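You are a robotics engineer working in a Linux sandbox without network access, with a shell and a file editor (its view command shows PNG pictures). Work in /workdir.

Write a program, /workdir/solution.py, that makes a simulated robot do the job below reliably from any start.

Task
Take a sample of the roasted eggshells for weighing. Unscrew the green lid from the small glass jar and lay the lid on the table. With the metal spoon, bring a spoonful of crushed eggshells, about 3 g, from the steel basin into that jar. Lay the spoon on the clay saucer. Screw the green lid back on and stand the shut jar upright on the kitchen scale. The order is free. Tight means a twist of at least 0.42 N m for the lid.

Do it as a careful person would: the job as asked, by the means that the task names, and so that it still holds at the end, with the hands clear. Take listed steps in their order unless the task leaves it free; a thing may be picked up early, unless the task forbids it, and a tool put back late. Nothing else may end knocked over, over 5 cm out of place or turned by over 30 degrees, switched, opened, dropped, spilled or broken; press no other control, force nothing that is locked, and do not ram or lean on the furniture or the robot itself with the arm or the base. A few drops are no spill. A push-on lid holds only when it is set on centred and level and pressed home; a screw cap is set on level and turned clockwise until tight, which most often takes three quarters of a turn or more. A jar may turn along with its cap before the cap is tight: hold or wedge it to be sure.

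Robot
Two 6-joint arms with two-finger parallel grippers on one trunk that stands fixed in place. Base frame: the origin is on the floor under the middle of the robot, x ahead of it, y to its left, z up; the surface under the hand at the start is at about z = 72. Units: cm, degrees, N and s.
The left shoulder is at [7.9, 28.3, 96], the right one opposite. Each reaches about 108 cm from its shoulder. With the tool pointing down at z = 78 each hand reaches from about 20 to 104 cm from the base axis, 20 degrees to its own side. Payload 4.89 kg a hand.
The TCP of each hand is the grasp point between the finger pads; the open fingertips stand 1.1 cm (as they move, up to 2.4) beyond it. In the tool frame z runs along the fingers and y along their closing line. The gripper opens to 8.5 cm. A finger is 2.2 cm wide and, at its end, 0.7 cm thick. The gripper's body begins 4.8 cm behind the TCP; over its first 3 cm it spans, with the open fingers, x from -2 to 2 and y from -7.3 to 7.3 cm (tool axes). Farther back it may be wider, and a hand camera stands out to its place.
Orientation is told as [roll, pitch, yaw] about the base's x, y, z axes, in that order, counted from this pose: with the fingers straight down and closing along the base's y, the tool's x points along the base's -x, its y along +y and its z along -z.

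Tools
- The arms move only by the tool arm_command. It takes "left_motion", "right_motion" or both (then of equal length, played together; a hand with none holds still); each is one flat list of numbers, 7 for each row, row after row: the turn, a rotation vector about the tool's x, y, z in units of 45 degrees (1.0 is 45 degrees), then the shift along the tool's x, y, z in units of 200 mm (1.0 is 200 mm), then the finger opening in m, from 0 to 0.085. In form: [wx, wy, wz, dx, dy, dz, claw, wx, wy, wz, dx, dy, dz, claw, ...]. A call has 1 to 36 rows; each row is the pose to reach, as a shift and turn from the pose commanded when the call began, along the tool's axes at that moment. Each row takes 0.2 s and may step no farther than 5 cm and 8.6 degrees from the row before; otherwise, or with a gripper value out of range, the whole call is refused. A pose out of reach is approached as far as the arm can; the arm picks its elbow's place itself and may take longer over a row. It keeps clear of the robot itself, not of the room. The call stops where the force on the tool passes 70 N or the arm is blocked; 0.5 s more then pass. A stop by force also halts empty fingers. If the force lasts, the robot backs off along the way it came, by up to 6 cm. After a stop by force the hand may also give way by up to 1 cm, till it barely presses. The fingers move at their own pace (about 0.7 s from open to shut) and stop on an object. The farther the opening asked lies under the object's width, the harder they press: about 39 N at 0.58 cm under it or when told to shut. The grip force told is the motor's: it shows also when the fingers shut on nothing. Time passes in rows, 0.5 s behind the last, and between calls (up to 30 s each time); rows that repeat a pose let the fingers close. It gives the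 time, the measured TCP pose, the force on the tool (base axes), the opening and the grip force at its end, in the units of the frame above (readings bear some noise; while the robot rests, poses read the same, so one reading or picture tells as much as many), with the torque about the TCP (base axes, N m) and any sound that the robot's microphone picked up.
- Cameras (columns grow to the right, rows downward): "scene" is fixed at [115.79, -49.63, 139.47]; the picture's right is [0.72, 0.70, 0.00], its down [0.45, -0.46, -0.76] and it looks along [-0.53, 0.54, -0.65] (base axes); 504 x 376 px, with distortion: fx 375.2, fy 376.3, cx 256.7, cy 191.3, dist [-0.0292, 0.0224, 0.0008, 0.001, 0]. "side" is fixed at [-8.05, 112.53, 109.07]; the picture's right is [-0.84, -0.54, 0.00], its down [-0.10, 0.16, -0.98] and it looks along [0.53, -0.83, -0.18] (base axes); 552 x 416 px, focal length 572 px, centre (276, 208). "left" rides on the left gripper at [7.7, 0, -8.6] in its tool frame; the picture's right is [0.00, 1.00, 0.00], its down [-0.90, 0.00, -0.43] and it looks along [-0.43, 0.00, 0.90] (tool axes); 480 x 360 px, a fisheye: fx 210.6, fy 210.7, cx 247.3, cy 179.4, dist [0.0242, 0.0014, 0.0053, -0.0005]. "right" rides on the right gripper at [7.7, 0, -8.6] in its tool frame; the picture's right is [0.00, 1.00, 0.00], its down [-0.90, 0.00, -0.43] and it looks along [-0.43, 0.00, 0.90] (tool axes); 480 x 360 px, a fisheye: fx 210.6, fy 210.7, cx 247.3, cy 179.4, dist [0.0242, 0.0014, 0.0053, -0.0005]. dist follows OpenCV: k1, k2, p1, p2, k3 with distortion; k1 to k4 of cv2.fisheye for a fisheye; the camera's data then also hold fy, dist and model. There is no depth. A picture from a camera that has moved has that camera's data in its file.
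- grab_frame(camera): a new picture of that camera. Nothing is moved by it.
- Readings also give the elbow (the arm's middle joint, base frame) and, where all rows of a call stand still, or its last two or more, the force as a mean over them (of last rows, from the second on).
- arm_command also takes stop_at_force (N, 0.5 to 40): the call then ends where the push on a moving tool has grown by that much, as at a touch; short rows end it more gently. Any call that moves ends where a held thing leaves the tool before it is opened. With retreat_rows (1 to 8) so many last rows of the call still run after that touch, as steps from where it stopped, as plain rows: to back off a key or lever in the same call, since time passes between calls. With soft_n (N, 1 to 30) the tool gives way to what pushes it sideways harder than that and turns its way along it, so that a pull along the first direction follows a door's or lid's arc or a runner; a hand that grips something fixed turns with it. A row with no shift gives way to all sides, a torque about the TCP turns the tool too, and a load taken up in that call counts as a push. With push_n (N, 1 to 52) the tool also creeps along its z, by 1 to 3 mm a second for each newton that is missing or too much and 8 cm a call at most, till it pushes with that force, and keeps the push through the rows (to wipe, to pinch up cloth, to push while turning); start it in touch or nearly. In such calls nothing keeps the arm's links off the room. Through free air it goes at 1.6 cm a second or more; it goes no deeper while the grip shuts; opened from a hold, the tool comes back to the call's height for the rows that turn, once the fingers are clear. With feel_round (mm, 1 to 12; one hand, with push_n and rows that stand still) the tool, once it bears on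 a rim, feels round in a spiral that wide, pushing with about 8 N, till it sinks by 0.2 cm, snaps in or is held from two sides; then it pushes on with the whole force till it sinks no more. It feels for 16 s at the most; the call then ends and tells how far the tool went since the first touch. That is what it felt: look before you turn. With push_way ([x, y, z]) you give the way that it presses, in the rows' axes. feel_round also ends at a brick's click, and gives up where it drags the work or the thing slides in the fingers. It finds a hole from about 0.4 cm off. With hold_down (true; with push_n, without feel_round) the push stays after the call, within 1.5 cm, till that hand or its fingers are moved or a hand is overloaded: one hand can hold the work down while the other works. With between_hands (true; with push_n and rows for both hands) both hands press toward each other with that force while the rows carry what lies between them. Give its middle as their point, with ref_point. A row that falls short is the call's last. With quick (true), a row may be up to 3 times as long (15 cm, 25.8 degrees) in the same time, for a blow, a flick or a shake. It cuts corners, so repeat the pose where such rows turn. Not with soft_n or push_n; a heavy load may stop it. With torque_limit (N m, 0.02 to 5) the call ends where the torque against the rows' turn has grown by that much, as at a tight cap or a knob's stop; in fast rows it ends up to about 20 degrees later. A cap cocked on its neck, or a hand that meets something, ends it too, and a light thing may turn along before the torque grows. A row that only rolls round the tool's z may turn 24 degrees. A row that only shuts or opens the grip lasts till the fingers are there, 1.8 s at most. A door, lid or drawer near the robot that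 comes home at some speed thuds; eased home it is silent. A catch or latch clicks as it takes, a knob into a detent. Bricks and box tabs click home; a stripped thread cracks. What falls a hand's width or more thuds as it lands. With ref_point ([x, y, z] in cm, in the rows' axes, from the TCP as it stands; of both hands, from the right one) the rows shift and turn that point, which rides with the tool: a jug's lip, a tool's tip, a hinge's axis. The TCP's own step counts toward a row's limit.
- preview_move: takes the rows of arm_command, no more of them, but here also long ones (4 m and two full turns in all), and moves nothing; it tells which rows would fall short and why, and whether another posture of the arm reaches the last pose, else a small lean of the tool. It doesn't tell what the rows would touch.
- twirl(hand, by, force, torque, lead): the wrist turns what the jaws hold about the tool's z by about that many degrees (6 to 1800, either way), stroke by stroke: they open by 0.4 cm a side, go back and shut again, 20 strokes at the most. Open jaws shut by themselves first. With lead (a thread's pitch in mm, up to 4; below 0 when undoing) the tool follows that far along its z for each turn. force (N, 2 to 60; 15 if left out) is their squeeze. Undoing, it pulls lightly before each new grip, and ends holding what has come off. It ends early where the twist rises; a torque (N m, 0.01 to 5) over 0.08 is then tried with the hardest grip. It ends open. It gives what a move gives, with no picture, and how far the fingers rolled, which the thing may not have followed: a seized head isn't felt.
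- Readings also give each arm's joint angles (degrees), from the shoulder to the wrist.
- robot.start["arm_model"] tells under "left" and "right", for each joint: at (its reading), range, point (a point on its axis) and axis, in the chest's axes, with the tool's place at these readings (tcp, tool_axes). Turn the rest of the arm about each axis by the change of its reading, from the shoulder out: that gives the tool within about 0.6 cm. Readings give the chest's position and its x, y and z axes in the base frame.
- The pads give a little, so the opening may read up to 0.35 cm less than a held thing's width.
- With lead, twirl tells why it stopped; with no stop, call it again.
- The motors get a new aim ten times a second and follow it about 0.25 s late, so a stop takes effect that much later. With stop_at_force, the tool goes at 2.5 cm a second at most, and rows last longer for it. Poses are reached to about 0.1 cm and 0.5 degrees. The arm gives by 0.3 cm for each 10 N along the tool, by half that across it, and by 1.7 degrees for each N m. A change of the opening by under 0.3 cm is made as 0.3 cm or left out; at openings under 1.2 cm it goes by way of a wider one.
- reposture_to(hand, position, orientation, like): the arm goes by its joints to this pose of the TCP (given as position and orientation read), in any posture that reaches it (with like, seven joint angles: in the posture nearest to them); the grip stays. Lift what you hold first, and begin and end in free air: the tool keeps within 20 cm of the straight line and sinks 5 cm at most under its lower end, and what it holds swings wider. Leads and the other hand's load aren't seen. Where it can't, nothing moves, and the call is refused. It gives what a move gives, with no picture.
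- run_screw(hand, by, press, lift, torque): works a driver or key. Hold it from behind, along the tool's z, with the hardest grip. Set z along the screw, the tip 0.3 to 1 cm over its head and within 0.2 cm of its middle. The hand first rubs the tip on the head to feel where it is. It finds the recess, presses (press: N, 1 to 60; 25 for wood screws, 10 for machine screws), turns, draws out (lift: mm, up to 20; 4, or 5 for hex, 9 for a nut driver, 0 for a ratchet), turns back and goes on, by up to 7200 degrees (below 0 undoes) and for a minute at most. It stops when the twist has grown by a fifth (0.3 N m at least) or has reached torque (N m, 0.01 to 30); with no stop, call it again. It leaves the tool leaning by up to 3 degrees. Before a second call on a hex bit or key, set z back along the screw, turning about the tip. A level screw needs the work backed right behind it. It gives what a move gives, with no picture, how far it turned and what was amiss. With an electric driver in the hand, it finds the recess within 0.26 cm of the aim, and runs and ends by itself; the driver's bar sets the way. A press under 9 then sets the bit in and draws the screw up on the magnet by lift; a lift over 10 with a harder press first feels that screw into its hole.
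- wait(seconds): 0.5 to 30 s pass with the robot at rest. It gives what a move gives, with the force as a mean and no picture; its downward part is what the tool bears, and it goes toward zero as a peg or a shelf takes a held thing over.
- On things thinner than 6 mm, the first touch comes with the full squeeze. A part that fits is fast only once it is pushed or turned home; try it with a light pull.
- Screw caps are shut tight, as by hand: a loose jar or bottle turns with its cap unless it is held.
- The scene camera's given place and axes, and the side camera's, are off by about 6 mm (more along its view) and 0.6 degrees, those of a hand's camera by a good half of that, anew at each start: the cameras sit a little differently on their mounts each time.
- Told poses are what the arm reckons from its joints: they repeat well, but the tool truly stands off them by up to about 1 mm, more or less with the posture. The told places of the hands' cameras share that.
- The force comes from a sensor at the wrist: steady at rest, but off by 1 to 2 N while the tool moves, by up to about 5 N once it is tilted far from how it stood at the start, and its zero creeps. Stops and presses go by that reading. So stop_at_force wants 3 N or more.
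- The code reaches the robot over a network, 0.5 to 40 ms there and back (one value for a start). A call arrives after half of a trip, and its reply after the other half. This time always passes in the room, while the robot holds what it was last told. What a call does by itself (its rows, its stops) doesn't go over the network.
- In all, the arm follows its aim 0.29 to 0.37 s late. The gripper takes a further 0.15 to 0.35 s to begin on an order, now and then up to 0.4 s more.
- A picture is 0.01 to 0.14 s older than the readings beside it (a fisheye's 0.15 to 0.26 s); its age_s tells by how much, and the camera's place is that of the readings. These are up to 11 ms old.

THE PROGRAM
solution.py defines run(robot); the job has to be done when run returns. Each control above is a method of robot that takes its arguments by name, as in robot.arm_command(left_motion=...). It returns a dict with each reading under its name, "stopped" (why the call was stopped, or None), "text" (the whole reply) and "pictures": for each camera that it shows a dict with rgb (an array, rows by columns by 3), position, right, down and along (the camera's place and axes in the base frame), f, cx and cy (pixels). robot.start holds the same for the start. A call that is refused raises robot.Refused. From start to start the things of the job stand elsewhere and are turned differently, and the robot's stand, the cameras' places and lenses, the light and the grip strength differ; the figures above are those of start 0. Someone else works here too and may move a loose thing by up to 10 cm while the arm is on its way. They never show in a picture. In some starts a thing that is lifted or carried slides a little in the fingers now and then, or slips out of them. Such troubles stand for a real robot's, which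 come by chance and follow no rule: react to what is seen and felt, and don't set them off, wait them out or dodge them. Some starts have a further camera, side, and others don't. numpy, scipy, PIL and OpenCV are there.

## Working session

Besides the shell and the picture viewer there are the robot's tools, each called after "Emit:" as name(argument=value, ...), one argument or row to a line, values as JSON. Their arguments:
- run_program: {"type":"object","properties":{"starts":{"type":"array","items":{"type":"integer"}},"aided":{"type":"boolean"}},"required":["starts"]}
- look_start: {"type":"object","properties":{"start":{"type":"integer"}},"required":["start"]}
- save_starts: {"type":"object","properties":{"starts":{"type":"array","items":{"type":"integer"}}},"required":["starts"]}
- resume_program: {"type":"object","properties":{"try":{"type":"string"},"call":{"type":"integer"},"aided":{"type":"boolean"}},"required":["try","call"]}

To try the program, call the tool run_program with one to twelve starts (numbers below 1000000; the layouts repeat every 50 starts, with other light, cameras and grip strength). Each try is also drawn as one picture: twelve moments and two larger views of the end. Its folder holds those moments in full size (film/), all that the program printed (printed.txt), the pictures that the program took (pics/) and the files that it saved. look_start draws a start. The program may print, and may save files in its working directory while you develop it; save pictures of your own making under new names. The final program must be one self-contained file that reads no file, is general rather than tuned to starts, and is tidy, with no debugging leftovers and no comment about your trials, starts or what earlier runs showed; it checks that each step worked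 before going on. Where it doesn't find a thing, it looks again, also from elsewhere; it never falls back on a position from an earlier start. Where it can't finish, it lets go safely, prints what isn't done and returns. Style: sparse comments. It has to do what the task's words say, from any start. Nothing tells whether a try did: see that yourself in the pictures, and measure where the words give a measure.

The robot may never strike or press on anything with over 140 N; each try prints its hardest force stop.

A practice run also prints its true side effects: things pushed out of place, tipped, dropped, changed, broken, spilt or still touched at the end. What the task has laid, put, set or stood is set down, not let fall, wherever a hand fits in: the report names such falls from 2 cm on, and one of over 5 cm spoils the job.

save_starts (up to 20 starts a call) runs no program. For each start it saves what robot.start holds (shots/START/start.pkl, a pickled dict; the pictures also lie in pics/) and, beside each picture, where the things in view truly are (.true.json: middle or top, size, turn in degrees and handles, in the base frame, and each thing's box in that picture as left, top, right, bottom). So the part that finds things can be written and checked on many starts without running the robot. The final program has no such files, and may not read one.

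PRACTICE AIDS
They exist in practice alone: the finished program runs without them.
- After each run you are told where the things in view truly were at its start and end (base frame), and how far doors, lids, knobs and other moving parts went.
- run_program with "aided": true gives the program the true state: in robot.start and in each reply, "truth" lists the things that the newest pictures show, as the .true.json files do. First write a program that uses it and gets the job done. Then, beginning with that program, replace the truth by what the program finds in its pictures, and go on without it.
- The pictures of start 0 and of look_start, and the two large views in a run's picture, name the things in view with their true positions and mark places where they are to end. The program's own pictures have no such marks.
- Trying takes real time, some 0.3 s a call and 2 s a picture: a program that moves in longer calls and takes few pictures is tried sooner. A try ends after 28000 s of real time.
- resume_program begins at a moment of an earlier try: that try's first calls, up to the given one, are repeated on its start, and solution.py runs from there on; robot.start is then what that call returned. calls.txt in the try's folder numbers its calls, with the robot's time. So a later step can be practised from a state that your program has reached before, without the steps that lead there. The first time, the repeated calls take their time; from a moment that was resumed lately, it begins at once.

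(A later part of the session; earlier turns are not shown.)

```bash
cd /workdir/dev; cat > lg <<'EOF'
#!/bin/bash
# lg run_start [from] [to]
sed -E -e 's/ ?!! \["(left|right) joints allow[^"]*"\]//' -e 's/"(left|right) joints allow[^"]*", //' -e 's/"?stopped in row ([0-9]+) \([a-z ]+\): the force on the tool changed[^]]*/TOUCH/' -e "s/.stopped in row ([0-9]+) \([a-z ]+\): the torque grew[^]]*/TORQUE/" -e 's/, / /g' -e 's/ +/ /g' -e 's/^([0-9]+) [a-z_]+>/\1 /' /workdir/runs/$1/printed.txt | awk -v a=${2:-0} -v b=${3:-99999} '/^[0-9]+ /{n=$1} n>=a && n<=b' | grep -v ' PIC$'
EOF
chmod +x lg; ./lg 011_start3 0 190
```

```text
2 search t 1.5 r [64.02 -28.01 99.98] [0.1 11.9 0.0] F [0.0 0.8 -0.2] Tz 0.0 w 8.51 0.1
 FIND kitchen scale [ 71.56 -26.04 72. ] yaw 2.1 score 0.59 z 72.00 TRUE [ 71.5 -26.5 72.9] yaw -88.0 tilt 0 ERR [0.06 0.46]
6 search t 3.8 r [64.02 -28.0 99.98] [0.2 12.0 0.0] F [0.2 0.9 -0.2] Tz 0.0 w 8.51 0.1
 FIND plant saucer [ 38.96 -22.29 72. ] yaw 0.0 score 0.61 z 71.85 TRUE [ 38.5 -22.4 73.4] yaw -107.0 tilt 0 ERR [0.46 0.11]
9 survey t 8.2 r [47.99 -68.03 101.99] [0.0 0.1 0.1] F [0.2 0.6 0.1] Tz 0.0 w 8.51 0.0
11 search t 10.1 l [65.94 28.01 101.95] [0.1 4.8 0.1] F [-0.3 -0.2 0.2] Tz 0.01 w 8.51 0.0
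 FIND steel basin [80.28 30.44 72. ] yaw 0.0 score 0.44 z 72.80 TRUE [80. 30. 77.3] yaw -90.0 tilt 0 ERR [0.28 0.44]
15 search t 13.2 l [51.94 32.02 98.04] [-0.2 20.0 0.1] F [0.3 -0.6 0.4] Tz -0.03 w 8.51 0.0
 FIND spoon [44.85 42.42 72. ] yaw 45.9 score 0.42 z 72.00 TRUE [44.68 41.68 72.9 ] yaw 45.0 tilt 0 ERR [0.17 0.74]
19 search t 18.0 l [53.95 7.97 97.98] [-0.1 20.0 0.1] F [-0.1 -0.1 0.0] Tz 0.01 w 8.51 0.0
 FIND lid [44.82 -3.87 83.1 ] yaw 0.0 score 0.45 z 83.69 TRUE [45.2 -4.1 82.4] yaw -110.0 tilt 0 ERR [-0.38 0.23]
22 hover_over_lid t 21.2 l [44.78 -3.89 87.65] [0.1 -0.1 0.1] F [-0.4 0.0 0.4] Tz 0.01 w 8.51 0.0
 FIND lid [44.9 -3.78 83.1 ] yaw 0.0 score 0.53 z 83.05 TRUE [45.2 -4.1 82.4] yaw -110.0 tilt 0 ERR [-0.3 0.32]
25 calibrate t 23.6 l [44.8 -3.87 87.65] [0.1 -0.1 45.2] F [-0.3 -0.3 0.7] Tz 0.02 w 8.51 0.1
 FIND lid [44.64 -4.02 83.1 ] yaw 0.0 score 0.54 z 83.06 TRUE [45.2 -4.1 82.4] yaw -110.0 tilt 0 ERR [-0.56 0.08]
28 calibrate t 26.4 l [44.79 -3.88 87.66] [-0.1 -0.1 -45.1] F [0.2 -0.3 0.3] Tz 0.04 w 8.51 0.1
 FIND lid [45.29 -3.82 83.1 ] yaw 0.0 score 0.53 z 83.12 TRUE [45.2 -4.1 82.4] yaw -110.0 tilt 0 ERR [0.09 0.28]
31 calibrate t 28.8 l [44.79 -3.88 87.66] [0.0 -0.1 0.2] F [-0.2 -0.6 0.2] Tz 0.04 w 8.51 0.1
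 FIND lid [44.91 -3.77 83.1 ] yaw 0.0 score 0.53 z 83.09 TRUE [45.2 -4.1 82.4] yaw -110.0 tilt 0 ERR [-0.29 0.33]
34 hover_over_lid t 30.8 l [44.9 -3.78 87.65] [0.0 -0.1 0.0] F [0.1 -0.8 -0.2] Tz 0.02 w 8.51 0.0
 FIND lid [45.04 -4.22 83.1 ] yaw 0.0 score 0.52 z 83.06 TRUE [45.2 -4.1 82.4] yaw -110.0 tilt 0 ERR [-0.16 -0.12]
37 hover_over_lid t 32.8 l [44.98 -4.23 87.66] [0.0 -0.1 0.0] F [-0.1 -0.3 0.5] Tz 0.03 w 8.51 0.0
 FIND lid [45.05 -4.19 83.1 ] yaw 0.0 score 0.52 z 83.09 TRUE [45.2 -4.1 82.4] yaw -110.0 tilt 0 ERR [-0.15 -0.09]
40 carry_jar t 34.8 l [45.02 -4.12 86.11] [0.0 0.0 0.0] F [0.3 -0.3 0.3] Tz 0.01 w 8.51 0.0
41 carry_jar t 36.6 l [45.03 -4.13 83.19] [0.0 -0.1 0.0] F [-0.2 -0.4 0.4] Tz 0.03 w 8.51 0.0
42 carry_jar t 38.7 l [45.04 -4.14 83.22] [0.1 -0.1 0.0] F [0.0 -0.7 0.5] Tz 0.02 w 7.11 39.7
43 carry_jar t 42.7 l [58.68 17.49 84.33] [0.1 -0.1 0.0] F [0.0 -0.4 -2.3] Tz 0.02 w 7.11 39.9
44 carry_jar t 44.5 l [58.68 17.48 83.24] [0.1 -0.1 0.0] F [0.2 -0.4 -2.0] Tz 0.03 w 7.11 39.8 !! [TOUCH]
45 carry_jar t 45.8 l [58.68 17.48 83.25] [0.1 0.0 0.0] F [-0.3 -0.3 0.7] Tz 0.02 w 8.51 0.1
46 hover_over_lid t 46.8 l [58.64 17.5 87.67] [0.1 -0.1 0.0] F [0.2 0.1 0.3] Tz 0.01 w 8.51 0.0
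 FIND lid [58.78 17.42 83.1 ] yaw 0.0 score 0.52 z 83.36 TRUE [58.9 17.5 82.4] yaw -109.0 tilt 0 ERR [-0.12 -0.08]
49 steady_jar t 51.0 l [58.77 17.45 92.11] [0.2 -0.3 -89.8] F [0.1 -0.5 0.1] Tz 0.0 w 8.51 0.1
50 steady_jar t 55.8 r [58.65 5.44 93.87] [0.6 -59.8 89.4] F [0.8 -1.3 -0.9] Tz 0.05 w 8.51 0.1
51 steady_jar t 57.2 r [58.61 12.45 81.86] [0.8 -59.8 89.4] F [0.7 -1.6 -1.0] Tz 0.05 w 8.51 0.1
 FIND lid [58.73 17.29 83.1 ] yaw 0.0 score 0.50 z 83.39 TRUE [58.9 17.5 82.4] yaw -109.0 tilt 0 ERR [-0.17 -0.21]
54 steady_jar t 60.9 r [58.59 13.35 77.35] [0.7 -59.8 89.3] F [1.4 -0.6 -0.4] Tz 0.15 w 8.51 0.0
 FIND lid [58.71 17.27 83.1 ] yaw 0.0 score 0.49 z 83.33 TRUE [58.9 17.5 82.4] yaw -109.0 tilt 0 ERR [-0.19 -0.23]
57 steady_jar t 63.4 r [58.58 14.99 77.32] [0.7 -59.8 89.3] F [1.2 -1.2 -1.3] Tz 0.11 w 8.51 0.1
58 steady_jar t 64.7 r [58.6 14.98 77.32] [0.7 -59.8 89.3] F [1.9 -1.0 -0.9] Tz 0.12 w 7.92 0.1
59 steady_jar t 65.9 r [58.59 14.98 77.32] [0.7 -59.8 89.3] F [1.4 -1.1 -1.3] Tz 0.12 w 8.51 0.0
60 steady_jar t 67.3 r [58.56 16.39 77.36] [0.7 -59.8 89.3] F [1.8 -1.3 -0.2] Tz 0.18 w 8.51 0.1
61 steady_jar t 69.3 r [58.56 16.37 77.37] [0.6 -59.8 89.4] F [2.1 -0.9 -0.4] Tz 0.19 w 8.15 39.9
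 FIND lid [58.46 17.41 83.1 ] yaw 0.0 score 0.44 z 83.43 TRUE [58.6 17.6 82.4] yaw -109.0 tilt 0 ERR [-0.14 -0.19]
64 hover_over_lid t 71.5 l [58.41 17.41 87.68] [0.1 -0.2 -90.2] F [0.2 -0.5 0.8] Tz 0.05 w 8.51 0.1
 FIND lid [58.49 17.33 83.1 ] yaw 0.0 score 0.45 z 83.48 TRUE [58.6 17.6 82.4] yaw -109.0 tilt 0 ERR [-0.11 -0.27]
67 open_jar t 74.9 l [58.47 17.29 87.57] [0.1 -0.2 -134.9] F [-0.1 -0.4 0.3] Tz 0.04 w 8.51 0.2
 FIND lid [58.47 17.41 83.1 ] yaw 0.0 score 0.50 z 83.35 TRUE [58.6 17.6 82.4] yaw -109.0 tilt 0 ERR [-0.13 -0.19]
70 unscrew t 76.9 l [58.49 17.38 86.13] [0.1 -0.2 -134.8] F [-0.4 -0.3 0.3] Tz 0.06 w 8.51 0.0
71 unscrew t 78.7 l [58.51 17.39 83.24] [0.1 -0.2 -134.8] F [-0.3 -0.8 0.6] Tz 0.02 w 8.51 0.0
73 unscrew t 81.7 l [58.48 17.4 83.26] [-0.1 -0.1 -134.8] F [-0.1 0.3 0.5] Tz 0.03 w 7.0 39.6
74 unscrew t 84.9 l [58.65 17.48 83.37] [0.4 -0.1 -45.1] F [3.2 3.1 1.6] Tz -0.06 w 7.0 39.9
75 unscrew t 86.1 l [58.61 17.49 83.49] [0.5 -0.1 -44.9] F [6.0 5.0 -4.9] Tz -0.01 w 7.0 39.5
77 unscrew t 88.0 l [58.63 17.44 83.34] [0.4 -0.2 -44.9] F [4.2 4.5 0.0] Tz -0.02 w 7.0 39.7
78 unscrew t 90.0 l [58.73 17.53 83.36] [0.3 -0.2 -44.9] F [-0.2 -0.6 -0.2] Tz 0.03 w 8.51 0.0
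79 unscrew t 91.7 l [58.45 17.32 83.3] [-0.1 0.1 -135.2] F [-0.3 -0.3 -0.7] Tz -0.01 w 8.51 0.2
81 unscrew t 94.7 l [58.43 17.38 83.31] [-0.4 0.0 -134.9] F [-3.3 1.2 0.9] Tz -0.01 w 7.17 40.3
82 unscrew t 97.8 l [58.65 17.42 83.45] [0.4 -0.2 -45.0] F [7.2 1.0 0.4] Tz -0.07 w 7.17 39.6
83 unscrew t 99.0 l [58.64 17.45 83.56] [0.4 -0.1 -45.0] F [7.6 0.9 -6.5] Tz -0.06 w 7.17 39.7
85 unscrew t 100.9 l [58.68 17.41 83.46] [0.3 -0.1 -45.0] F [6.7 1.3 0.8] Tz -0.02 w 7.17 40.4
86 unscrew t 102.9 l [58.78 17.45 83.44] [0.0 0.0 -44.8] F [-0.3 -0.6 0.2] Tz 0.03 w 8.51 0.0
87 unscrew t 104.6 l [58.47 17.31 83.38] [0.0 -0.1 -135.3] F [-0.2 0.2 -0.3] Tz 0.0 w 8.51 0.0
89 unscrew t 107.7 l [58.41 17.38 83.42] [-0.2 0.0 -135.1] F [-1.9 0.9 -0.1] Tz 0.03 w 7.0 39.6
90 unscrew t 110.7 l [58.67 17.41 83.54] [0.4 -0.1 -44.8] F [7.5 1.7 0.2] Tz -0.08 w 7.0 39.7
91 unscrew t 111.9 l [58.63 17.43 83.65] [0.4 -0.1 -44.8] F [7.8 0.6 -7.1] Tz -0.03 w 7.0 39.5
93 unscrew t 113.8 l [58.67 17.44 83.55] [0.3 -0.1 -44.8] F [6.9 0.6 -0.4] Tz -0.01 w 7.0 39.4
94 unscrew t 116.3 l [58.78 17.45 83.51] [0.0 -0.1 -44.7] F [0.0 -0.4 0.3] Tz 0.02 w 8.51 0.1
95 unscrew t 117.9 l [58.45 17.35 83.48] [0.0 -0.1 -135.2] F [-0.3 -0.5 0.2] Tz 0.03 w 8.51 0.0
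97 unscrew t 121.0 l [58.41 17.39 83.5] [-0.1 -0.1 -135.0] F [-2.3 0.8 0.0] Tz 0.04 w 7.17 39.7
98 unscrew t 124.2 l [58.66 17.43 83.6] [0.2 -0.2 -44.8] F [6.7 0.7 0.3] Tz -0.02 w 7.17 40.4
99 unscrew t 125.5 l [58.6 17.35 83.98] [-0.1 -0.1 -44.8] F [4.6 0.8 -1.6] Tz -0.03 w 7.17 39.9
101 unscrew t 127.5 l [58.6 17.37 84.29] [-0.1 0.0 -44.8] F [4.5 0.6 -2.0] Tz -0.03 w 7.17 39.8
103 unscrew t 129.8 l [58.46 17.33 85.58] [-0.2 0.1 -45.0] F [-0.4 0.0 -0.1] Tz 0.0 w 7.17 39.8
104 lay_lid t 133.0 l [43.05 13.2 75.32] [0.0 0.2 14.8] F [-0.2 -0.1 0.2] Tz 0.03 w 7.17 39.7
105 lay_lid t 135.2 l [43.01 13.2 73.59] [0.0 0.2 14.8] F [-0.1 -0.4 0.1] Tz 0.03 w 7.17 39.6 !! [TOUCH]
106 lay_lid t 136.7 l [43.01 13.2 73.59] [0.0 0.2 14.8] F [-0.3 0.1 0.1] Tz 0.03 w 8.51 0.0
107 hover_over_lid t 137.7 l [43.01 13.21 78.02] [0.0 0.2 14.8] F [-0.3 0.1 -0.6] Tz 0.03 w 8.51 0.1
 FIND lid [42.4 13. 73.5] yaw 0.0 score 0.56 z 73.83 TRUE [42.6 13.1 72.7] yaw -50.0 tilt 0 ERR [-0.2 -0.1]
111 take_spoon t 144.5 l [44.85 42.44 88.18] [-0.1 30.2 -134.3] F [0.4 -0.6 -0.7] Tz 0.07 w 8.51 0.0
 FIND spoon [44.66 41.67 72. ] yaw 45.1 score 0.42 z 72.00 TRUE [44.68 41.68 72.9 ] yaw 45.0 tilt 0 ERR [-0.01 -0.01]
115 take_spoon t 147.3 l [44.65 41.69 78.54] [-0.1 30.1 -134.8] F [0.2 -0.5 -0.6] Tz 0.08 w 8.51 0.1
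 FIND spoon [44.76 41.76 72. ] yaw 44.9 score 0.60 z 72.00 TRUE [44.68 41.68 72.9 ] yaw 45.0 tilt 0 ERR [0.08 0.08]
118 take_spoon t 150.7 l [44.75 41.75 77.0] [-0.1 30.1 -135.2] F [-0.2 -0.6 -0.8] Tz 0.08 w 0.0 29.1
119 take_spoon t 152.7 l [44.76 41.74 75.58] [-0.1 30.0 -135.2] F [0.3 -0.3 -0.3] Tz 0.07 w 0.0 29.5 !! [TOUCH]
120 take_spoon t 153.7 l [44.72 41.74 76.06] [-0.1 30.0 -135.2] F [0.3 -0.3 -0.6] Tz 0.05 w 0.0 29.7
121 take_spoon t 155.0 l [44.72 41.74 76.07] [-0.1 30.0 -135.2] F [0.2 -0.1 -0.6] Tz 0.05 w 2.41 0.1
122 take_spoon t 157.0 l [44.74 41.78 74.59] [-0.1 30.0 -135.2] F [0.2 -1.2 0.0] Tz 0.12 w 2.41 0.1 !! [TOUCH]
123 take_spoon t 157.9 l [44.77 41.73 74.7] [-0.2 30.0 -135.2] F [0.5 -0.6 -0.4] Tz 0.12 w 2.41 0.0
124 take_spoon t 159.1 l [44.77 41.73 74.71] [-0.2 30.0 -135.2] F [0.4 -0.6 -0.5] Tz 0.1 w 0.92 40.1
125 take_spoon t 160.3 l [44.74 41.75 78.78] [-0.1 30.0 -135.2] F [0.4 -0.6 -1.3] Tz 0.11 w 0.92 39.4
126 fill_jar t 163.8 l [62.71 22.38 94.83] [0.0 30.0 -150.1] F [0.3 -0.1 -0.6] Tz 0.05 w 0.92 39.9
127 sweep t 164.8 l [62.75 22.43 92.26] [0.0 41.9 -150.2] F [0.4 -0.4 -0.7] Tz 0.09 w 0.92 39.5
 HELD [62.72 22.6 89.6 28.51 -9.8 0. ] change [-0.49 -0.09 -0.01 -1.29 2. 0. ] score 0.45 mid [65.18 23.94 90.99] ([65.3 23.9 90.8] 30.0 9)
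 GRAMS spoon 0.00 skim 1.15
130 sweep t 168.1 l [64.37 21.1 94.03] [0.0 -3.0 -150.0] F [-0.6 -0.6 -0.3] Tz -0.01 w 0.92 39.8
131 sweep t 172.6 l [63.61 22.77 89.53] [0.1 56.9 -149.6] F [0.7 -1.0 -1.1] Tz 0.19 w 0.87 40.2
132 sweep t 173.6 l [63.14 22.45 92.15] [-0.1 43.9 -150.0] F [1.5 -0.7 -1.1] Tz 0.19 w 0.87 40.0
 HELD [62.91 22.32 89.49 29.97 -8.61 0. ] change [-0.3 -0.35 -0.01 -0.13 3.28 0. ] score 0.29 mid [65.37 23.74 90.83] ([65.5 23.8 90.5] 30.0 8)
 GRAMS spoon 2.82 skim 1.15
135 sweep t 179.3 l [51.01 12.99 92.31] [0.1 -4.7 -150.0] F [-0.5 -0.5 -0.5] Tz 0.0 w 0.87 39.3
136 sweep t 181.9 l [60.11 18.3 93.91] [0.2 -59.7 -149.9] F [0.0 0.3 0.4] Tz 0.04 w 0.87 40.0
137 sweep t 184.8 l [49.79 12.29 99.17] [0.1 5.4 -149.8] F [0.1 -0.5 0.0] Tz 0.04 w 0.87 39.3
138 sweep t 187.2 l [63.18 22.74 92.27] [0.0 47.4 -149.9] F [0.8 -0.3 -0.2] Tz 0.13 w 0.87 39.5
 HELD [ 63.27 22.68 89.56 29.78 -11.8 0. ] change [ 0.07 -0.01 0.03 -0.32 0.31 0. ] score 0.43 mid [65.66 24.05 91.05] ([65.8 24.2 90.7] 30.0 11)
 GRAMS spoon 0.00 skim 1.18
141 lay_spoon t 191.8 l [50.42 39.03 76.58] [0.0 35.6 -104.9] F [-0.2 -1.0 -1.6] Tz 0.04 w 0.84 40.1
142 lay_spoon t 193.9 l [50.43 39.04 75.0] [0.0 35.7 -104.9] F [0.3 -0.9 -0.8] Tz 0.1 w 0.84 39.5 !! [TOUCH]
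143 lay_spoon t 195.0 l [50.43 39.04 75.0] [0.0 35.7 -104.9] F [0.4 -0.6 -0.8] Tz 0.07 w 0.84 39.5 !! [TOUCH]
144 lay_spoon t 196.2 l [50.43 39.04 75.0] [0.0 35.7 -104.9] F [0.6 -0.6 -1.2] Tz 0.11 w 2.41 0.2
145 lay_spoon t 197.4 l [50.42 39.04 78.99] [0.0 35.7 -104.9] F [0.4 -1.0 -1.5] Tz 0.06 w 2.41 0.0
146 lay_spoon t 199.5 l [50.37 39.04 88.08] [0.2 35.8 -104.9] F [-0.3 -1.1 -1.7] Tz 0.03 w 8.51 0.1
147 look_into_jar t 201.9 l [58.49 14.01 88.04] [-0.1 25.0 -90.0] F [0.1 0.0 -1.3] Tz 0.03 w 8.51 0.0
 GRAMS jar 3.56
150 hover_over_lid t 207.4 l [42.32 13.06 77.99] [0.1 0.1 15.1] F [-0.6 -0.1 0.4] Tz 0.03 w 8.51 0.0
 FIND lid [42.42 13. 73.5 ] yaw 0.0 score 0.58 z 73.78 TRUE [42.6 13.1 72.7] yaw -50.0 tilt 0 ERR [-0.18 -0.1 ]
153 set_lid_on t 209.4 l [42.44 13.03 76.54] [0.1 0.0 15.1] F [-0.4 0.3 0.1] Tz 0.01 w 8.51 0.1
154 set_lid_on t 211.2 l [42.38 13.01 73.77] [0.1 0.0 15.1] F [-0.3 -0.1 0.6] Tz 0.03 w 8.51 0.1
155 set_lid_on t 213.0 l [42.41 13.0 73.79] [0.0 0.0 15.1] F [-0.1 0.5 0.2] Tz 0.02 w 7.17 39.7
156 set_lid_on t 216.6 l [58.46 17.36 85.62] [0.1 -0.3 -44.8] F [-0.9 0.0 0.3] Tz 0.03 w 7.08 36.3
157 set_lid_on t 217.5 l [58.5 17.35 84.99] [0.1 -0.3 -44.7] F [-0.7 0.3 0.1] Tz 0.03 w 7.08 36.5
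158 set_lid_on t 219.3 l [58.52 17.35 84.48] [0.1 -0.3 -44.7] F [-0.2 -0.5 1.2] Tz 0.01 w 7.08 36.4 !! [TOUCH]
159 set_lid_on t 220.6 l [58.52 17.35 84.48] [0.0 -0.3 -44.7] F [-0.7 -0.1 0.8] Tz 0.0 w 7.08 36.1 !! [TOUCH]
160 set_lid_on t 221.4 l [58.49 17.35 85.01] [0.1 -0.3 -44.7] F [-0.3 0.2 0.4] Tz 0.01 w 7.08 35.7
161 set_lid_on t 222.3 l [58.67 17.2 84.98] [0.1 -0.3 -44.7] F [-0.6 0.3 -0.5] Tz 0.03 w 7.08 36.3
162 set_lid_on t 224.2 l [58.69 17.18 84.47] [0.1 -0.3 -44.7] F [0.4 0.0 0.6] Tz 0.04 w 7.08 36.2 !! [TOUCH]
163 set_lid_on t 225.3 l [58.69 17.18 84.47] [0.0 -0.3 -44.7] F [0.2 0.0 1.3] Tz 0.03 w 7.08 36.4 !! [TOUCH]
164 set_lid_on t 226.2 l [58.64 17.2 84.99] [0.1 -0.3 -44.7] F [-0.3 0.0 -0.1] Tz -0.01 w 7.08 35.6
165 set_lid_on t 227.1 l [58.37 17.49 85.09] [-0.1 0.0 -45.2] F [-0.1 0.1 0.3] Tz 0.0 w 7.08 36.1
166 set_lid_on t 229.1 l [58.36 17.49 84.46] [0.1 0.0 -45.2] F [0.1 -0.5 0.5] Tz 0.02 w 7.08 36.5 !! [TOUCH]
167 set_lid_on t 230.4 l [58.36 17.5 84.46] [0.1 0.0 -45.2] F [-0.1 -0.6 1.0] Tz 0.02 w 7.08 37.0 !! [TOUCH]
168 set_lid_on t 231.2 l [58.34 17.52 84.98] [0.0 0.0 -45.2] F [-0.5 -0.1 0.0] Tz 0.02 w 7.08 36.9
169 set_lid_on t 232.0 l [58.88 17.02 84.96] [0.0 0.0 -45.2] F [-0.4 0.0 0.4] Tz 0.0 w 7.08 36.3
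170 set_lid_on t 234.1 l [58.84 16.98 84.47] [0.0 0.0 -45.2] F [0.1 0.1 1.1] Tz 0.04 w 7.08 35.9 !! [TOUCH]
171 set_lid_on t 235.4 l [58.84 16.99 84.47] [0.0 0.0 -45.2] F [0.0 0.1 0.8] Tz 0.04 w 7.08 36.4 !! [TOUCH]
172 set_lid_on t 236.2 l [58.82 16.97 84.99] [0.0 0.0 -45.2] F [0.1 -0.3 0.0] Tz 0.0 w 7.08 36.0
173 set_lid_on t 237.0 l [58.16 17.68 84.97] [0.0 0.0 -45.2] F [0.2 0.1 0.2] Tz 0.02 w 7.08 36.2
174 set_lid_on t 238.9 l [58.18 17.67 84.48] [0.0 -0.1 -45.2] F [-0.2 0.3 1.3] Tz 0.02 w 7.08 36.8 !! [TOUCH]
175 set_lid_on t 240.1 l [58.19 17.67 84.48] [0.0 -0.1 -45.2] F [-0.6 0.3 1.9] Tz 0.01 w 7.08 36.8 !! [TOUCH]
176 set_lid_on t 240.9 l [58.17 17.67 85.0] [0.0 0.0 -45.2] F [-0.2 -0.1 0.2] Tz 0.03 w 7.08 36.4
Trying to screw the lid on: the lid does not go over the neck.
178 lay_lid t 245.2 l [43.0 13.21 75.3] [-0.2 0.2 15.0] F [-0.6 0.2 0.6] Tz 0.02 w 7.03 34.3
179 lay_lid t 247.4 l [43.01 13.21 73.62] [-0.2 0.2 15.0] F [-0.2 0.3 0.6] Tz 0.02 w 7.03 33.9 !! [TOUCH]
180 lay_lid t 248.6 l [43.01 13.21 73.62] [-0.2 0.2 15.0] F [0.0 -0.3 0.5] Tz 0.02 w 8.51 0.1
181 free_hands t 250.2 l [42.99 13.23 88.12] [-0.2 0.2 15.0] F [-0.5 0.2 -0.3] Tz 0.0 w 8.51 0.1
182 free_hands t 251.1 l [43.02 13.22 88.12] [-0.2 0.2 15.0] F [-0.1 -0.2 -0.3] Tz 0.0 w 8.51 0.1
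183 hover_over_lid t 252.3 l [43.02 13.19 78.0] [-0.1 0.3 15.0] F [0.0 -0.2 0.6] Tz 0.01 w 8.51 0.1
 FIND lid [43.14 13.21 73.5 ] yaw 0.0 score 0.57 z 73.83 TRUE [43.3 13.3 72.7] yaw -63.0 tilt 0 ERR [-0.16 -0.09]
186 set_lid_on t 254.3 l [43.13 13.29 76.57] [-0.1 0.3 15.0] F [-0.7 -0.3 -0.2] Tz 0.03 w 8.51 0.0
187 set_lid_on t 256.1 l [43.12 13.28 73.88] [-0.2 0.2 15.0] F [-0.2 -0.2 -0.1] Tz 0.03 w 8.51 0.0
188 set_lid_on t 258.1 l [43.12 13.27 73.8] [-0.2 0.2 15.0] F [-0.3 0.0 -0.2] Tz 0.02 w 7.03 39.1
189 set_lid_on t 261.5 l [58.49 17.42 85.61] [0.1 -0.2 -44.9] F [-0.7 -0.1 0.5] Tz 0.01 w 7.03 39.6
190 set_lid_on t 262.4 l [58.48 17.34 84.97] [0.0 -0.1 -44.9] F [-0.4 0.3 0.6] Tz 0.06 w 7.03 39.6
```

```bash
cd /workdir/dev; for s in 11 2; do echo == $s; ./lg 011_start$s | grep -E "set_lid_on|screw_tight|shut_jar|Trying|FIND lid|GRAMS|lay_lid" | cut -c1-150 | tail -n +14; done | head -230
```

```text
== 11
116 lay_lid t 143.5 l [42.78 7.39 75.35] [0.1 0.0 14.7] F [0.3 -0.7 0.6] Tz 0.02 w 7.16 29.7
117 lay_lid t 145.7 l [42.79 7.41 73.67] [0.1 0.0 14.7] F [0.3 -0.2 1.3] Tz 0.02 w 7.16 29.4 !! [TOUCH]
118 lay_lid t 147.2 l [42.79 7.41 73.67] [0.1 0.0 14.7] F [0.0 -0.3 0.9] Tz 0.01 w 8.52 0.0
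 FIND lid [42.77 7.28 73.5 ] yaw 0.0 score 0.57 z 73.77 TRUE [42.8 7.4 72.7] yaw -80.0 tilt 0 ERR [-0.03 -0.12]
 GRAMS spoon 0.15 skim 1.15
 GRAMS spoon 3.19 skim 1.15
 GRAMS spoon 0.12 skim 1.15
 GRAMS jar 2.17
 FIND lid [42.8 7.3 73.5] yaw 0.0 score 0.57 z 73.77 TRUE [42.8 7.4 72.7] yaw -80.0 tilt 0 ERR [-0. -0.1]
164 set_lid_on t 218.6 l [42.77 7.34 76.53] [-0.1 0.3 15.2] F [0.7 -0.2 0.1] Tz 0.01 w 8.52 0.0
165 set_lid_on t 220.3 l [42.73 7.33 73.81] [-0.1 0.3 15.2] F [0.5 0.0 0.5] Tz 0.02 w 8.52 0.0
166 set_lid_on t 222.2 l [42.72 7.32 73.82] [0.1 0.0 15.2] F [0.7 0.0 0.2] Tz 0.01 w 7.12 30.5
167 set_lid_on t 225.9 l [58.26 11.56 85.59] [0.0 -0.3 -44.8] F [0.5 -1.1 0.5] Tz 0.02 w 7.05 27.1
168 set_lid_on t 226.8 l [58.24 11.56 84.98] [-0.1 -0.3 -44.8] F [0.1 -0.7 0.4] Tz 0.03 w 7.05 27.5
169 set_lid_on t 228.6 l [58.28 11.57 84.6] [-0.1 -0.3 -44.8] F [-0.3 -0.1 0.7] Tz 0.0 w 7.05 27.3 !! [TOUCH]
170 set_lid_on t 229.8 l [58.28 11.57 84.59] [-0.1 -0.2 -44.7] F [0.5 -0.7 1.2] Tz 0.02 w 7.05 27.2 !! [TOUCH]
171 set_lid_on t 230.7 l [58.25 11.55 85.01] [-0.1 -0.3 -44.8] F [0.0 -1.0 0.6] Tz 0.0 w 7.05 27.3
172 set_lid_on t 231.5 l [58.44 11.31 85.04] [0.0 -0.3 -44.7] F [0.0 -0.6 -0.2] Tz 0.0 w 7.05 27.3
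173 set_lid_on t 233.3 l [58.47 11.3 84.61] [-0.1 -0.3 -44.7] F [0.2 -0.2 1.4] Tz 0.02 w 7.05 27.1 !! [TOUCH]
174 set_lid_on t 234.6 l [58.46 11.3 84.61] [-0.1 -0.2 -44.7] F [-0.3 -0.2 1.2] Tz 0.02 w 7.05 27.3 !! [TOUCH]
175 set_lid_on t 235.4 l [58.45 11.31 84.99] [0.0 -0.3 -44.8] F [-0.5 -0.6 0.1] Tz 0.01 w 7.05 27.3
176 set_lid_on t 236.3 l [58.06 11.71 84.97] [-0.1 -0.3 -44.8] F [-0.2 -0.3 0.4] Tz 0.0 w 7.05 27.1
177 set_lid_on t 239.1 l [58.15 11.72 83.75] [-0.1 -0.3 -44.8] F [1.1 0.1 1.6] Tz 0.01 w 7.05 27.0 !! [TOUCH]
178 set_lid_on t 240.4 l [58.15 11.71 83.75] [-0.1 -0.3 -44.8] F [0.6 -0.5 0.9] Tz 0.01 w 8.52 0.1
179 screw_tight t 241.3 l [58.15 11.72 83.75] [-0.1 -0.3 -44.8] F [0.4 -0.2 0.9] Tz 0.02 w 8.52 0.0
180 screw_tight t 242.2 l [58.29 11.53 83.47] [-0.1 -0.3 -44.8] F [0.0 -0.2 0.7] Tz 0.02 w 8.52 0.1
181 screw_tight t 244.1 l [58.29 11.58 83.51] [0.1 -0.3 -45.0] F [1.3 -1.1 1.0] Tz 0.04 w 7.05 29.5
182 screw_tight t 248.3 l [58.21 11.55 83.42] [-0.1 -0.2 -135.0] F [-3.7 0.6 0.3] Tz 0.1 w 7.05 29.3
183 screw_tight t 249.6 l [58.26 11.52 83.42] [-0.1 -0.2 -135.1] F [0.1 -0.5 0.7] Tz 0.02 w 8.52 0.0
184 screw_tight t 251.3 l [58.26 11.53 83.41] [0.0 -0.2 -45.1] F [-0.6 -0.7 -0.2] Tz 0.0 w 8.52 0.2
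185 screw_tight t 252.2 l [58.24 11.52 83.51] [0.0 -0.2 -45.2] F [-0.3 -0.3 -0.3] Tz 0.0 w 8.52 0.1
186 screw_tight t 254.1 l [58.3 11.58 83.55] [0.2 -0.2 -45.2] F [0.7 0.4 2.8] Tz 0.01 w 7.16 29.6
187 screw_tight t 258.4 l [58.19 11.55 83.47] [-0.2 -0.2 -134.9] F [-3.5 0.2 3.9] Tz 0.09 w 7.16 30.2
188 screw_tight t 260.7 l [58.15 11.57 83.46] [0.0 -0.1 -134.9] F [0.8 -0.9 0.0] Tz 0.02 w 8.52 0.1
189 screw_tight t 262.3 l [58.24 11.51 83.37] [0.1 -0.1 -44.8] F [0.2 -0.8 0.1] Tz 0.01 w 8.52 0.1
190 screw_tight t 263.2 l [58.24 11.52 83.45] [0.1 -0.1 -44.9] F [-0.3 -0.2 -0.3] Tz 0.0 w 8.52 0.1
191 screw_tight t 265.3 l [58.3 11.56 83.54] [0.3 -0.2 -44.9] F [0.1 0.3 0.2] Tz 0.02 w 7.05 29.2
192 screw_tight t 269.2 l [58.19 11.54 83.45] [0.2 -0.1 -119.1] F [-0.8 0.7 -0.3] Tz -0.46 w 7.05 29.5 !! [TORQUE]
193 screw_tight t 270.0 l [58.22 11.54 83.45] [0.2 -0.1 -120.6] F [0.5 -0.7 0.0] Tz 0.39 w 7.05 29.4
194 screw_tight t 270.9 l [58.23 11.54 83.44] [0.2 -0.1 -123.3] F [-0.1 -0.4 0.3] Tz 0.55 w 7.05 29.4
195 screw_tight t 271.8 l [58.24 11.54 83.44] [0.2 -0.1 -126.1] F [0.8 -0.4 0.2] Tz 0.62 w 7.05 29.5
196 screw_tight t 272.7 l [58.24 11.54 83.44] [0.2 -0.1 -129.0] F [0.4 -0.7 -0.6] Tz 0.72 w 7.05 29.9
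197 screw_tight t 273.5 l [58.24 11.55 83.44] [0.2 -0.1 -128.5] F [0.0 -0.9 -0.4] Tz 0.44 w 7.05 29.2
198 screw_tight t 274.8 l [58.24 11.55 83.44] [0.2 -0.1 -129.0] F [0.0 0.2 0.1] Tz 0.01 w 8.52 0.1
199 shut_jar t 275.9 l [58.28 11.51 87.61] [0.3 -0.1 -129.0] F [0.1 0.0 0.1] Tz 0.0 w 8.52 0.1
 FIND lid [58.37 11.53 83.1 ] yaw 0.0 score 0.49 z 83.31 TRUE [58.3 11.7 82.4] yaw -48.0 tilt 0 ERR [ 0.07 -0.17]
Trying to stand the jar on the scale: the right arm stopped: it fell short.
 FIND lid [58.03 11.67 83.1 ] yaw 0.0 score 0.53 z 82.18 TRUE [58.3 11.7 82.4] yaw -48.0 tilt 0 ERR [-0.27 -0.03]
 FIND lid [58.05 11.55 83.1 ] yaw 0.0 score 0.54 z 82.23 TRUE [58.3 11.7 82.4] yaw -48.0 tilt 0 ERR [-0.25 -0.15]
 FIND lid [58.11 11.67 83.1 ] yaw 0.0 score 0.52 z 82.12 TRUE [58.3 11.7 82.4] yaw -48.0 tilt 0 ERR [-0.19 -0.03]
 FIND lid [58.03 11.68 83.1 ] yaw 0.0 score 0.54 z 82.18 TRUE [58.3 11.7 82.4] yaw -48.0 tilt 0 ERR [-0.27 -0.02]
 FIND lid [58.13 11.58 83.1 ] yaw 0.0 score 0.54 z 83.05 TRUE [58.3 11.7 82.4] yaw -48.0 tilt 0 ERR [-0.17 -0.12]
 FIND lid [ 73.03 -31.54 84.9 ] yaw 0.0 score 0.47 z 85.14 TRUE [ 73.3 -31.4 84.2] yaw -48.0 tilt 0 ERR [-0.27 -0.14]
== 2
126 lay_lid t 168.6 l [42.72 12.82 75.29] [-0.1 -0.1 15.0] F [-0.4 -0.3 0.0] Tz 0.03 w 7.12 37.2
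127 lay_lid t 170.8 l [42.72 12.79 73.64] [0.0 -0.1 15.0] F [0.2 -0.7 1.4] Tz -0.01 w 7.12 38.2 !! [TOUCH]
128 lay_lid t 172.1 l [42.71 12.79 73.64] [0.0 -0.1 15.0] F [-0.2 0.1 0.2] Tz 0.0 w 8.52 0.0
 FIND lid [42.54 12.86 73.5 ] yaw 0.0 score 0.57 z 73.78 TRUE [42.6 12.8 72.7] yaw -31.0 tilt 0 ERR [-0.06 0.06]
 GRAMS spoon 0.00 skim 1.15
 GRAMS spoon 1.76 skim 1.15
 GRAMS spoon 1.87 skim 1.26
 GRAMS spoon 1.83 skim 1.37
 GRAMS spoon 1.67 skim 1.47
Trying to spoon the sample into the jar: the spoon has turned in the fingers.
 GRAMS jar 0.00
 GRAMS spoon 0.18 skim 1.59
 GRAMS spoon 1.02 skim 1.59
 GRAMS spoon 3.17 skim 1.76
 GRAMS spoon 0.07 skim 1.77
 GRAMS jar 1.85
 FIND lid [42.49 12.85 73.5 ] yaw 0.0 score 0.58 z 73.77 TRUE [42.6 12.8 72.7] yaw -31.0 tilt 0 ERR [-0.11 0.05]
238 set_lid_on t 346.7 l [42.5 12.91 76.5] [0.1 -0.1 14.5] F [0.1 0.1 0.4] Tz 0.03 w 8.48 0.1
239 set_lid_on t 348.4 l [42.48 12.91 73.84] [0.1 -0.1 14.5] F [0.1 0.1 0.2] Tz 0.0 w 8.48 0.1
240 set_lid_on t 350.5 l [42.47 12.91 73.84] [0.1 -0.1 14.5] F [0.1 0.1 0.0] Tz 0.02 w 7.12 38.1
241 set_lid_on t 354.0 l [58.22 16.95 85.61] [0.1 -0.2 -44.9] F [-0.2 0.1 -0.2] Tz 0.02 w 7.12 37.6
242 set_lid_on t 354.9 l [58.19 16.99 84.96] [0.1 -0.2 -44.8] F [0.1 -0.3 0.0] Tz 0.02 w 7.12 37.6
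243 set_lid_on t 356.6 l [58.21 16.99 84.58] [0.1 -0.2 -44.8] F [-0.1 0.2 0.2] Tz 0.01 w 7.12 38.1 !! [TOUCH]
244 set_lid_on t 358.8 l [58.18 17.03 83.8] [0.1 -0.2 -44.8] F [-0.2 0.7 0.2] Tz 0.03 w 7.12 37.6 !! [TOUCH]
245 set_lid_on t 360.1 l [58.18 17.03 83.8] [0.1 -0.2 -44.8] F [-0.3 0.1 0.0] Tz 0.02 w 8.48 0.0
246 screw_tight t 360.9 l [58.18 17.03 83.8] [0.1 -0.2 -44.8] F [-0.3 -0.1 -0.2] Tz 0.01 w 8.48 0.0
247 screw_tight t 361.8 l [58.12 16.95 83.49] [0.1 -0.2 -44.8] F [-0.2 0.0 -0.2] Tz 0.0 w 8.48 0.1
248 screw_tight t 363.9 l [58.19 16.99 83.59] [0.3 -0.1 -44.8] F [0.8 2.4 2.5] Tz 0.03 w 7.12 37.3
249 screw_tight t 368.2 l [58.21 17.0 83.47] [0.1 -0.1 -135.0] F [0.6 1.3 2.8] Tz 0.07 w 7.12 37.6
250 screw_tight t 369.5 l [58.21 16.99 83.37] [0.1 -0.1 -135.1] F [-0.3 -0.4 0.1] Tz 0.01 w 8.48 0.1
251 screw_tight t 371.1 l [58.21 17.0 83.39] [0.1 -0.2 -45.1] F [-0.3 0.1 -0.2] Tz 0.01 w 8.48 0.1
252 screw_tight t 372.0 l [58.21 17.01 83.48] [0.1 -0.2 -45.2] F [-0.2 0.0 -0.4] Tz 0.01 w 8.48 0.0
253 screw_tight t 373.9 l [58.22 17.02 83.51] [0.3 -0.2 -45.2] F [0.0 0.8 0.0] Tz 0.01 w 7.12 37.5
254 screw_tight t 378.2 l [58.23 17.0 83.42] [0.0 -0.2 -134.9] F [-0.1 0.7 -0.6] Tz 0.09 w 7.12 37.9
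255 screw_tight t 379.4 l [58.23 17.0 83.42] [0.0 -0.2 -134.9] F [-0.2 -0.1 -0.6] Tz 0.01 w 8.52 0.1
256 screw_tight t 381.1 l [58.23 17.0 83.43] [0.1 -0.2 -44.9] F [-0.3 0.4 0.1] Tz 0.01 w 8.52 0.0
257 screw_tight t 382.0 l [58.23 17.01 83.42] [0.1 -0.2 -45.0] F [-0.3 0.4 -0.1] Tz 0.0 w 8.52 0.1
258 screw_tight t 384.1 l [58.22 17.0 83.55] [0.3 -0.2 -45.0] F [0.9 2.6 2.2] Tz 0.02 w 7.12 37.9
259 screw_tight t 387.9 l [58.2 16.99 83.48] [0.1 -0.2 -119.4] F [-1.0 0.7 0.8] Tz -0.48 w 7.12 36.8 !! [TORQUE]
260 screw_tight t 388.8 l [58.24 16.99 83.48] [0.2 -0.2 -120.8] F [0.1 0.3 0.3] Tz 0.28 w 7.12 37.3
261 screw_tight t 389.7 l [58.26 16.99 83.47] [0.2 -0.2 -123.5] F [0.5 -0.9 0.0] Tz 0.53 w 7.12 37.3
262 screw_tight t 390.5 l [58.27 17.01 83.47] [0.2 -0.2 -126.3] F [-0.5 0.1 1.6] Tz 0.58 w 7.12 36.8
263 screw_tight t 391.4 l [58.28 17.01 83.46] [0.2 -0.2 -129.3] F [-0.1 -0.2 0.1] Tz 0.68 w 7.12 37.7
264 screw_tight t 392.3 l [58.28 17.02 83.46] [0.2 -0.2 -132.1] F [1.3 -0.3 -0.2] Tz 0.8 w 7.12 37.5
265 screw_tight t 393.1 l [58.28 17.01 83.46] [0.2 -0.3 -131.7] F [0.2 -0.7 -0.2] Tz 0.59 w 7.12 37.6
266 screw_tight t 394.4 l [58.29 17.02 83.46] [0.2 -0.3 -132.7] F [0.0 -0.3 -0.2] Tz 0.01 w 8.52 0.1
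267 shut_jar t 395.4 l [58.2 16.96 87.6] [0.3 -0.2 -132.7] F [-0.3 0.2 -0.5] Tz 0.0 w 8.52 0.0
 FIND lid [58.17 17.06 83.1 ] yaw 0.0 score 0.48 z 83.25 TRUE [58.2 17. 82.4] yaw 4.0 tilt 0 ERR [-0.03 0.06]
Trying to stand the jar on the scale: the right arm stopped: it fell short.
 FIND lid [58.57 17.28 83.1 ] yaw 0.0 score 0.54 z 82.54 TRUE [58.2 17. 82.4] yaw 4.0 tilt 0 ERR [0.37 0.28]
 FIND lid [58.34 17.28 83.1 ] yaw 0.0 score 0.57 z 82.55 TRUE [58.2 17. 82.4] yaw 4.0 tilt 0 ERR [0.14 0.28]
 FIND lid [58.65 17.03 83.1 ] yaw 0.0 score 0.55 z 82.43 TRUE [58.2 17. 82.4] yaw 4.0 tilt 0 ERR [0.45 0.03]
 FIND lid [58.57 17.28 83.1 ] yaw 0.0 score 0.55 z 82.49 TRUE [58.2 17. 82.4] yaw 4.0 tilt 0 ERR [0.37 0.28]
 FIND lid [58.38 17.01 83.1 ] yaw 0.0 score 0.56 z 83.05 TRUE [58.2 17. 82.4] yaw 4.0 tilt 0 ERR [0.18 0.01]
Trying to stand the jar on the scale: the right arm stopped: stopped in row 6 (right hand): the held thing left the tool; the commanded pose is now th
 FIND lid [58.32 15.25 83.1 ] yaw 0.0 score 0.52 z 83.38 TRUE [58.2 15.2 82.4] yaw 3.0 tilt 0 ERR [0.12 0.05]
 FIND lid [58.3 15.12 83.1 ] yaw 0.0 score 0.54 z 83.02 TRUE [58.2 15.2 82.4] yaw 3.0 tilt 0 ERR [ 0.1 -0.08]
Trying to stand the jar on the scale: the right arm stopped: stopped in row 6 (right hand): the held thing left the tool; the commanded pose is now th
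 FIND lid [58.28 14.05 83.1 ] yaw 0.0 score 0.51 z 83.39 TRUE [58.1 14. 82.4] yaw 3.0 tilt 0 ERR [0.18 0.05]
 FIND lid [58.21 13.94 83.1 ] yaw 0.0 score 0.56 z 82.96 TRUE [58.1 14. 82.4] yaw 3.0 tilt 0 ERR [ 0.11 -0.06]
 FIND lid [ 73.63 -26.29 84.9 ] yaw 0.0 score 0.52 z 84.96 TRUE [ 73.6 -26.2 84.2] yaw 3.0 tilt 0 ERR [ 0.03 -0.09]
```

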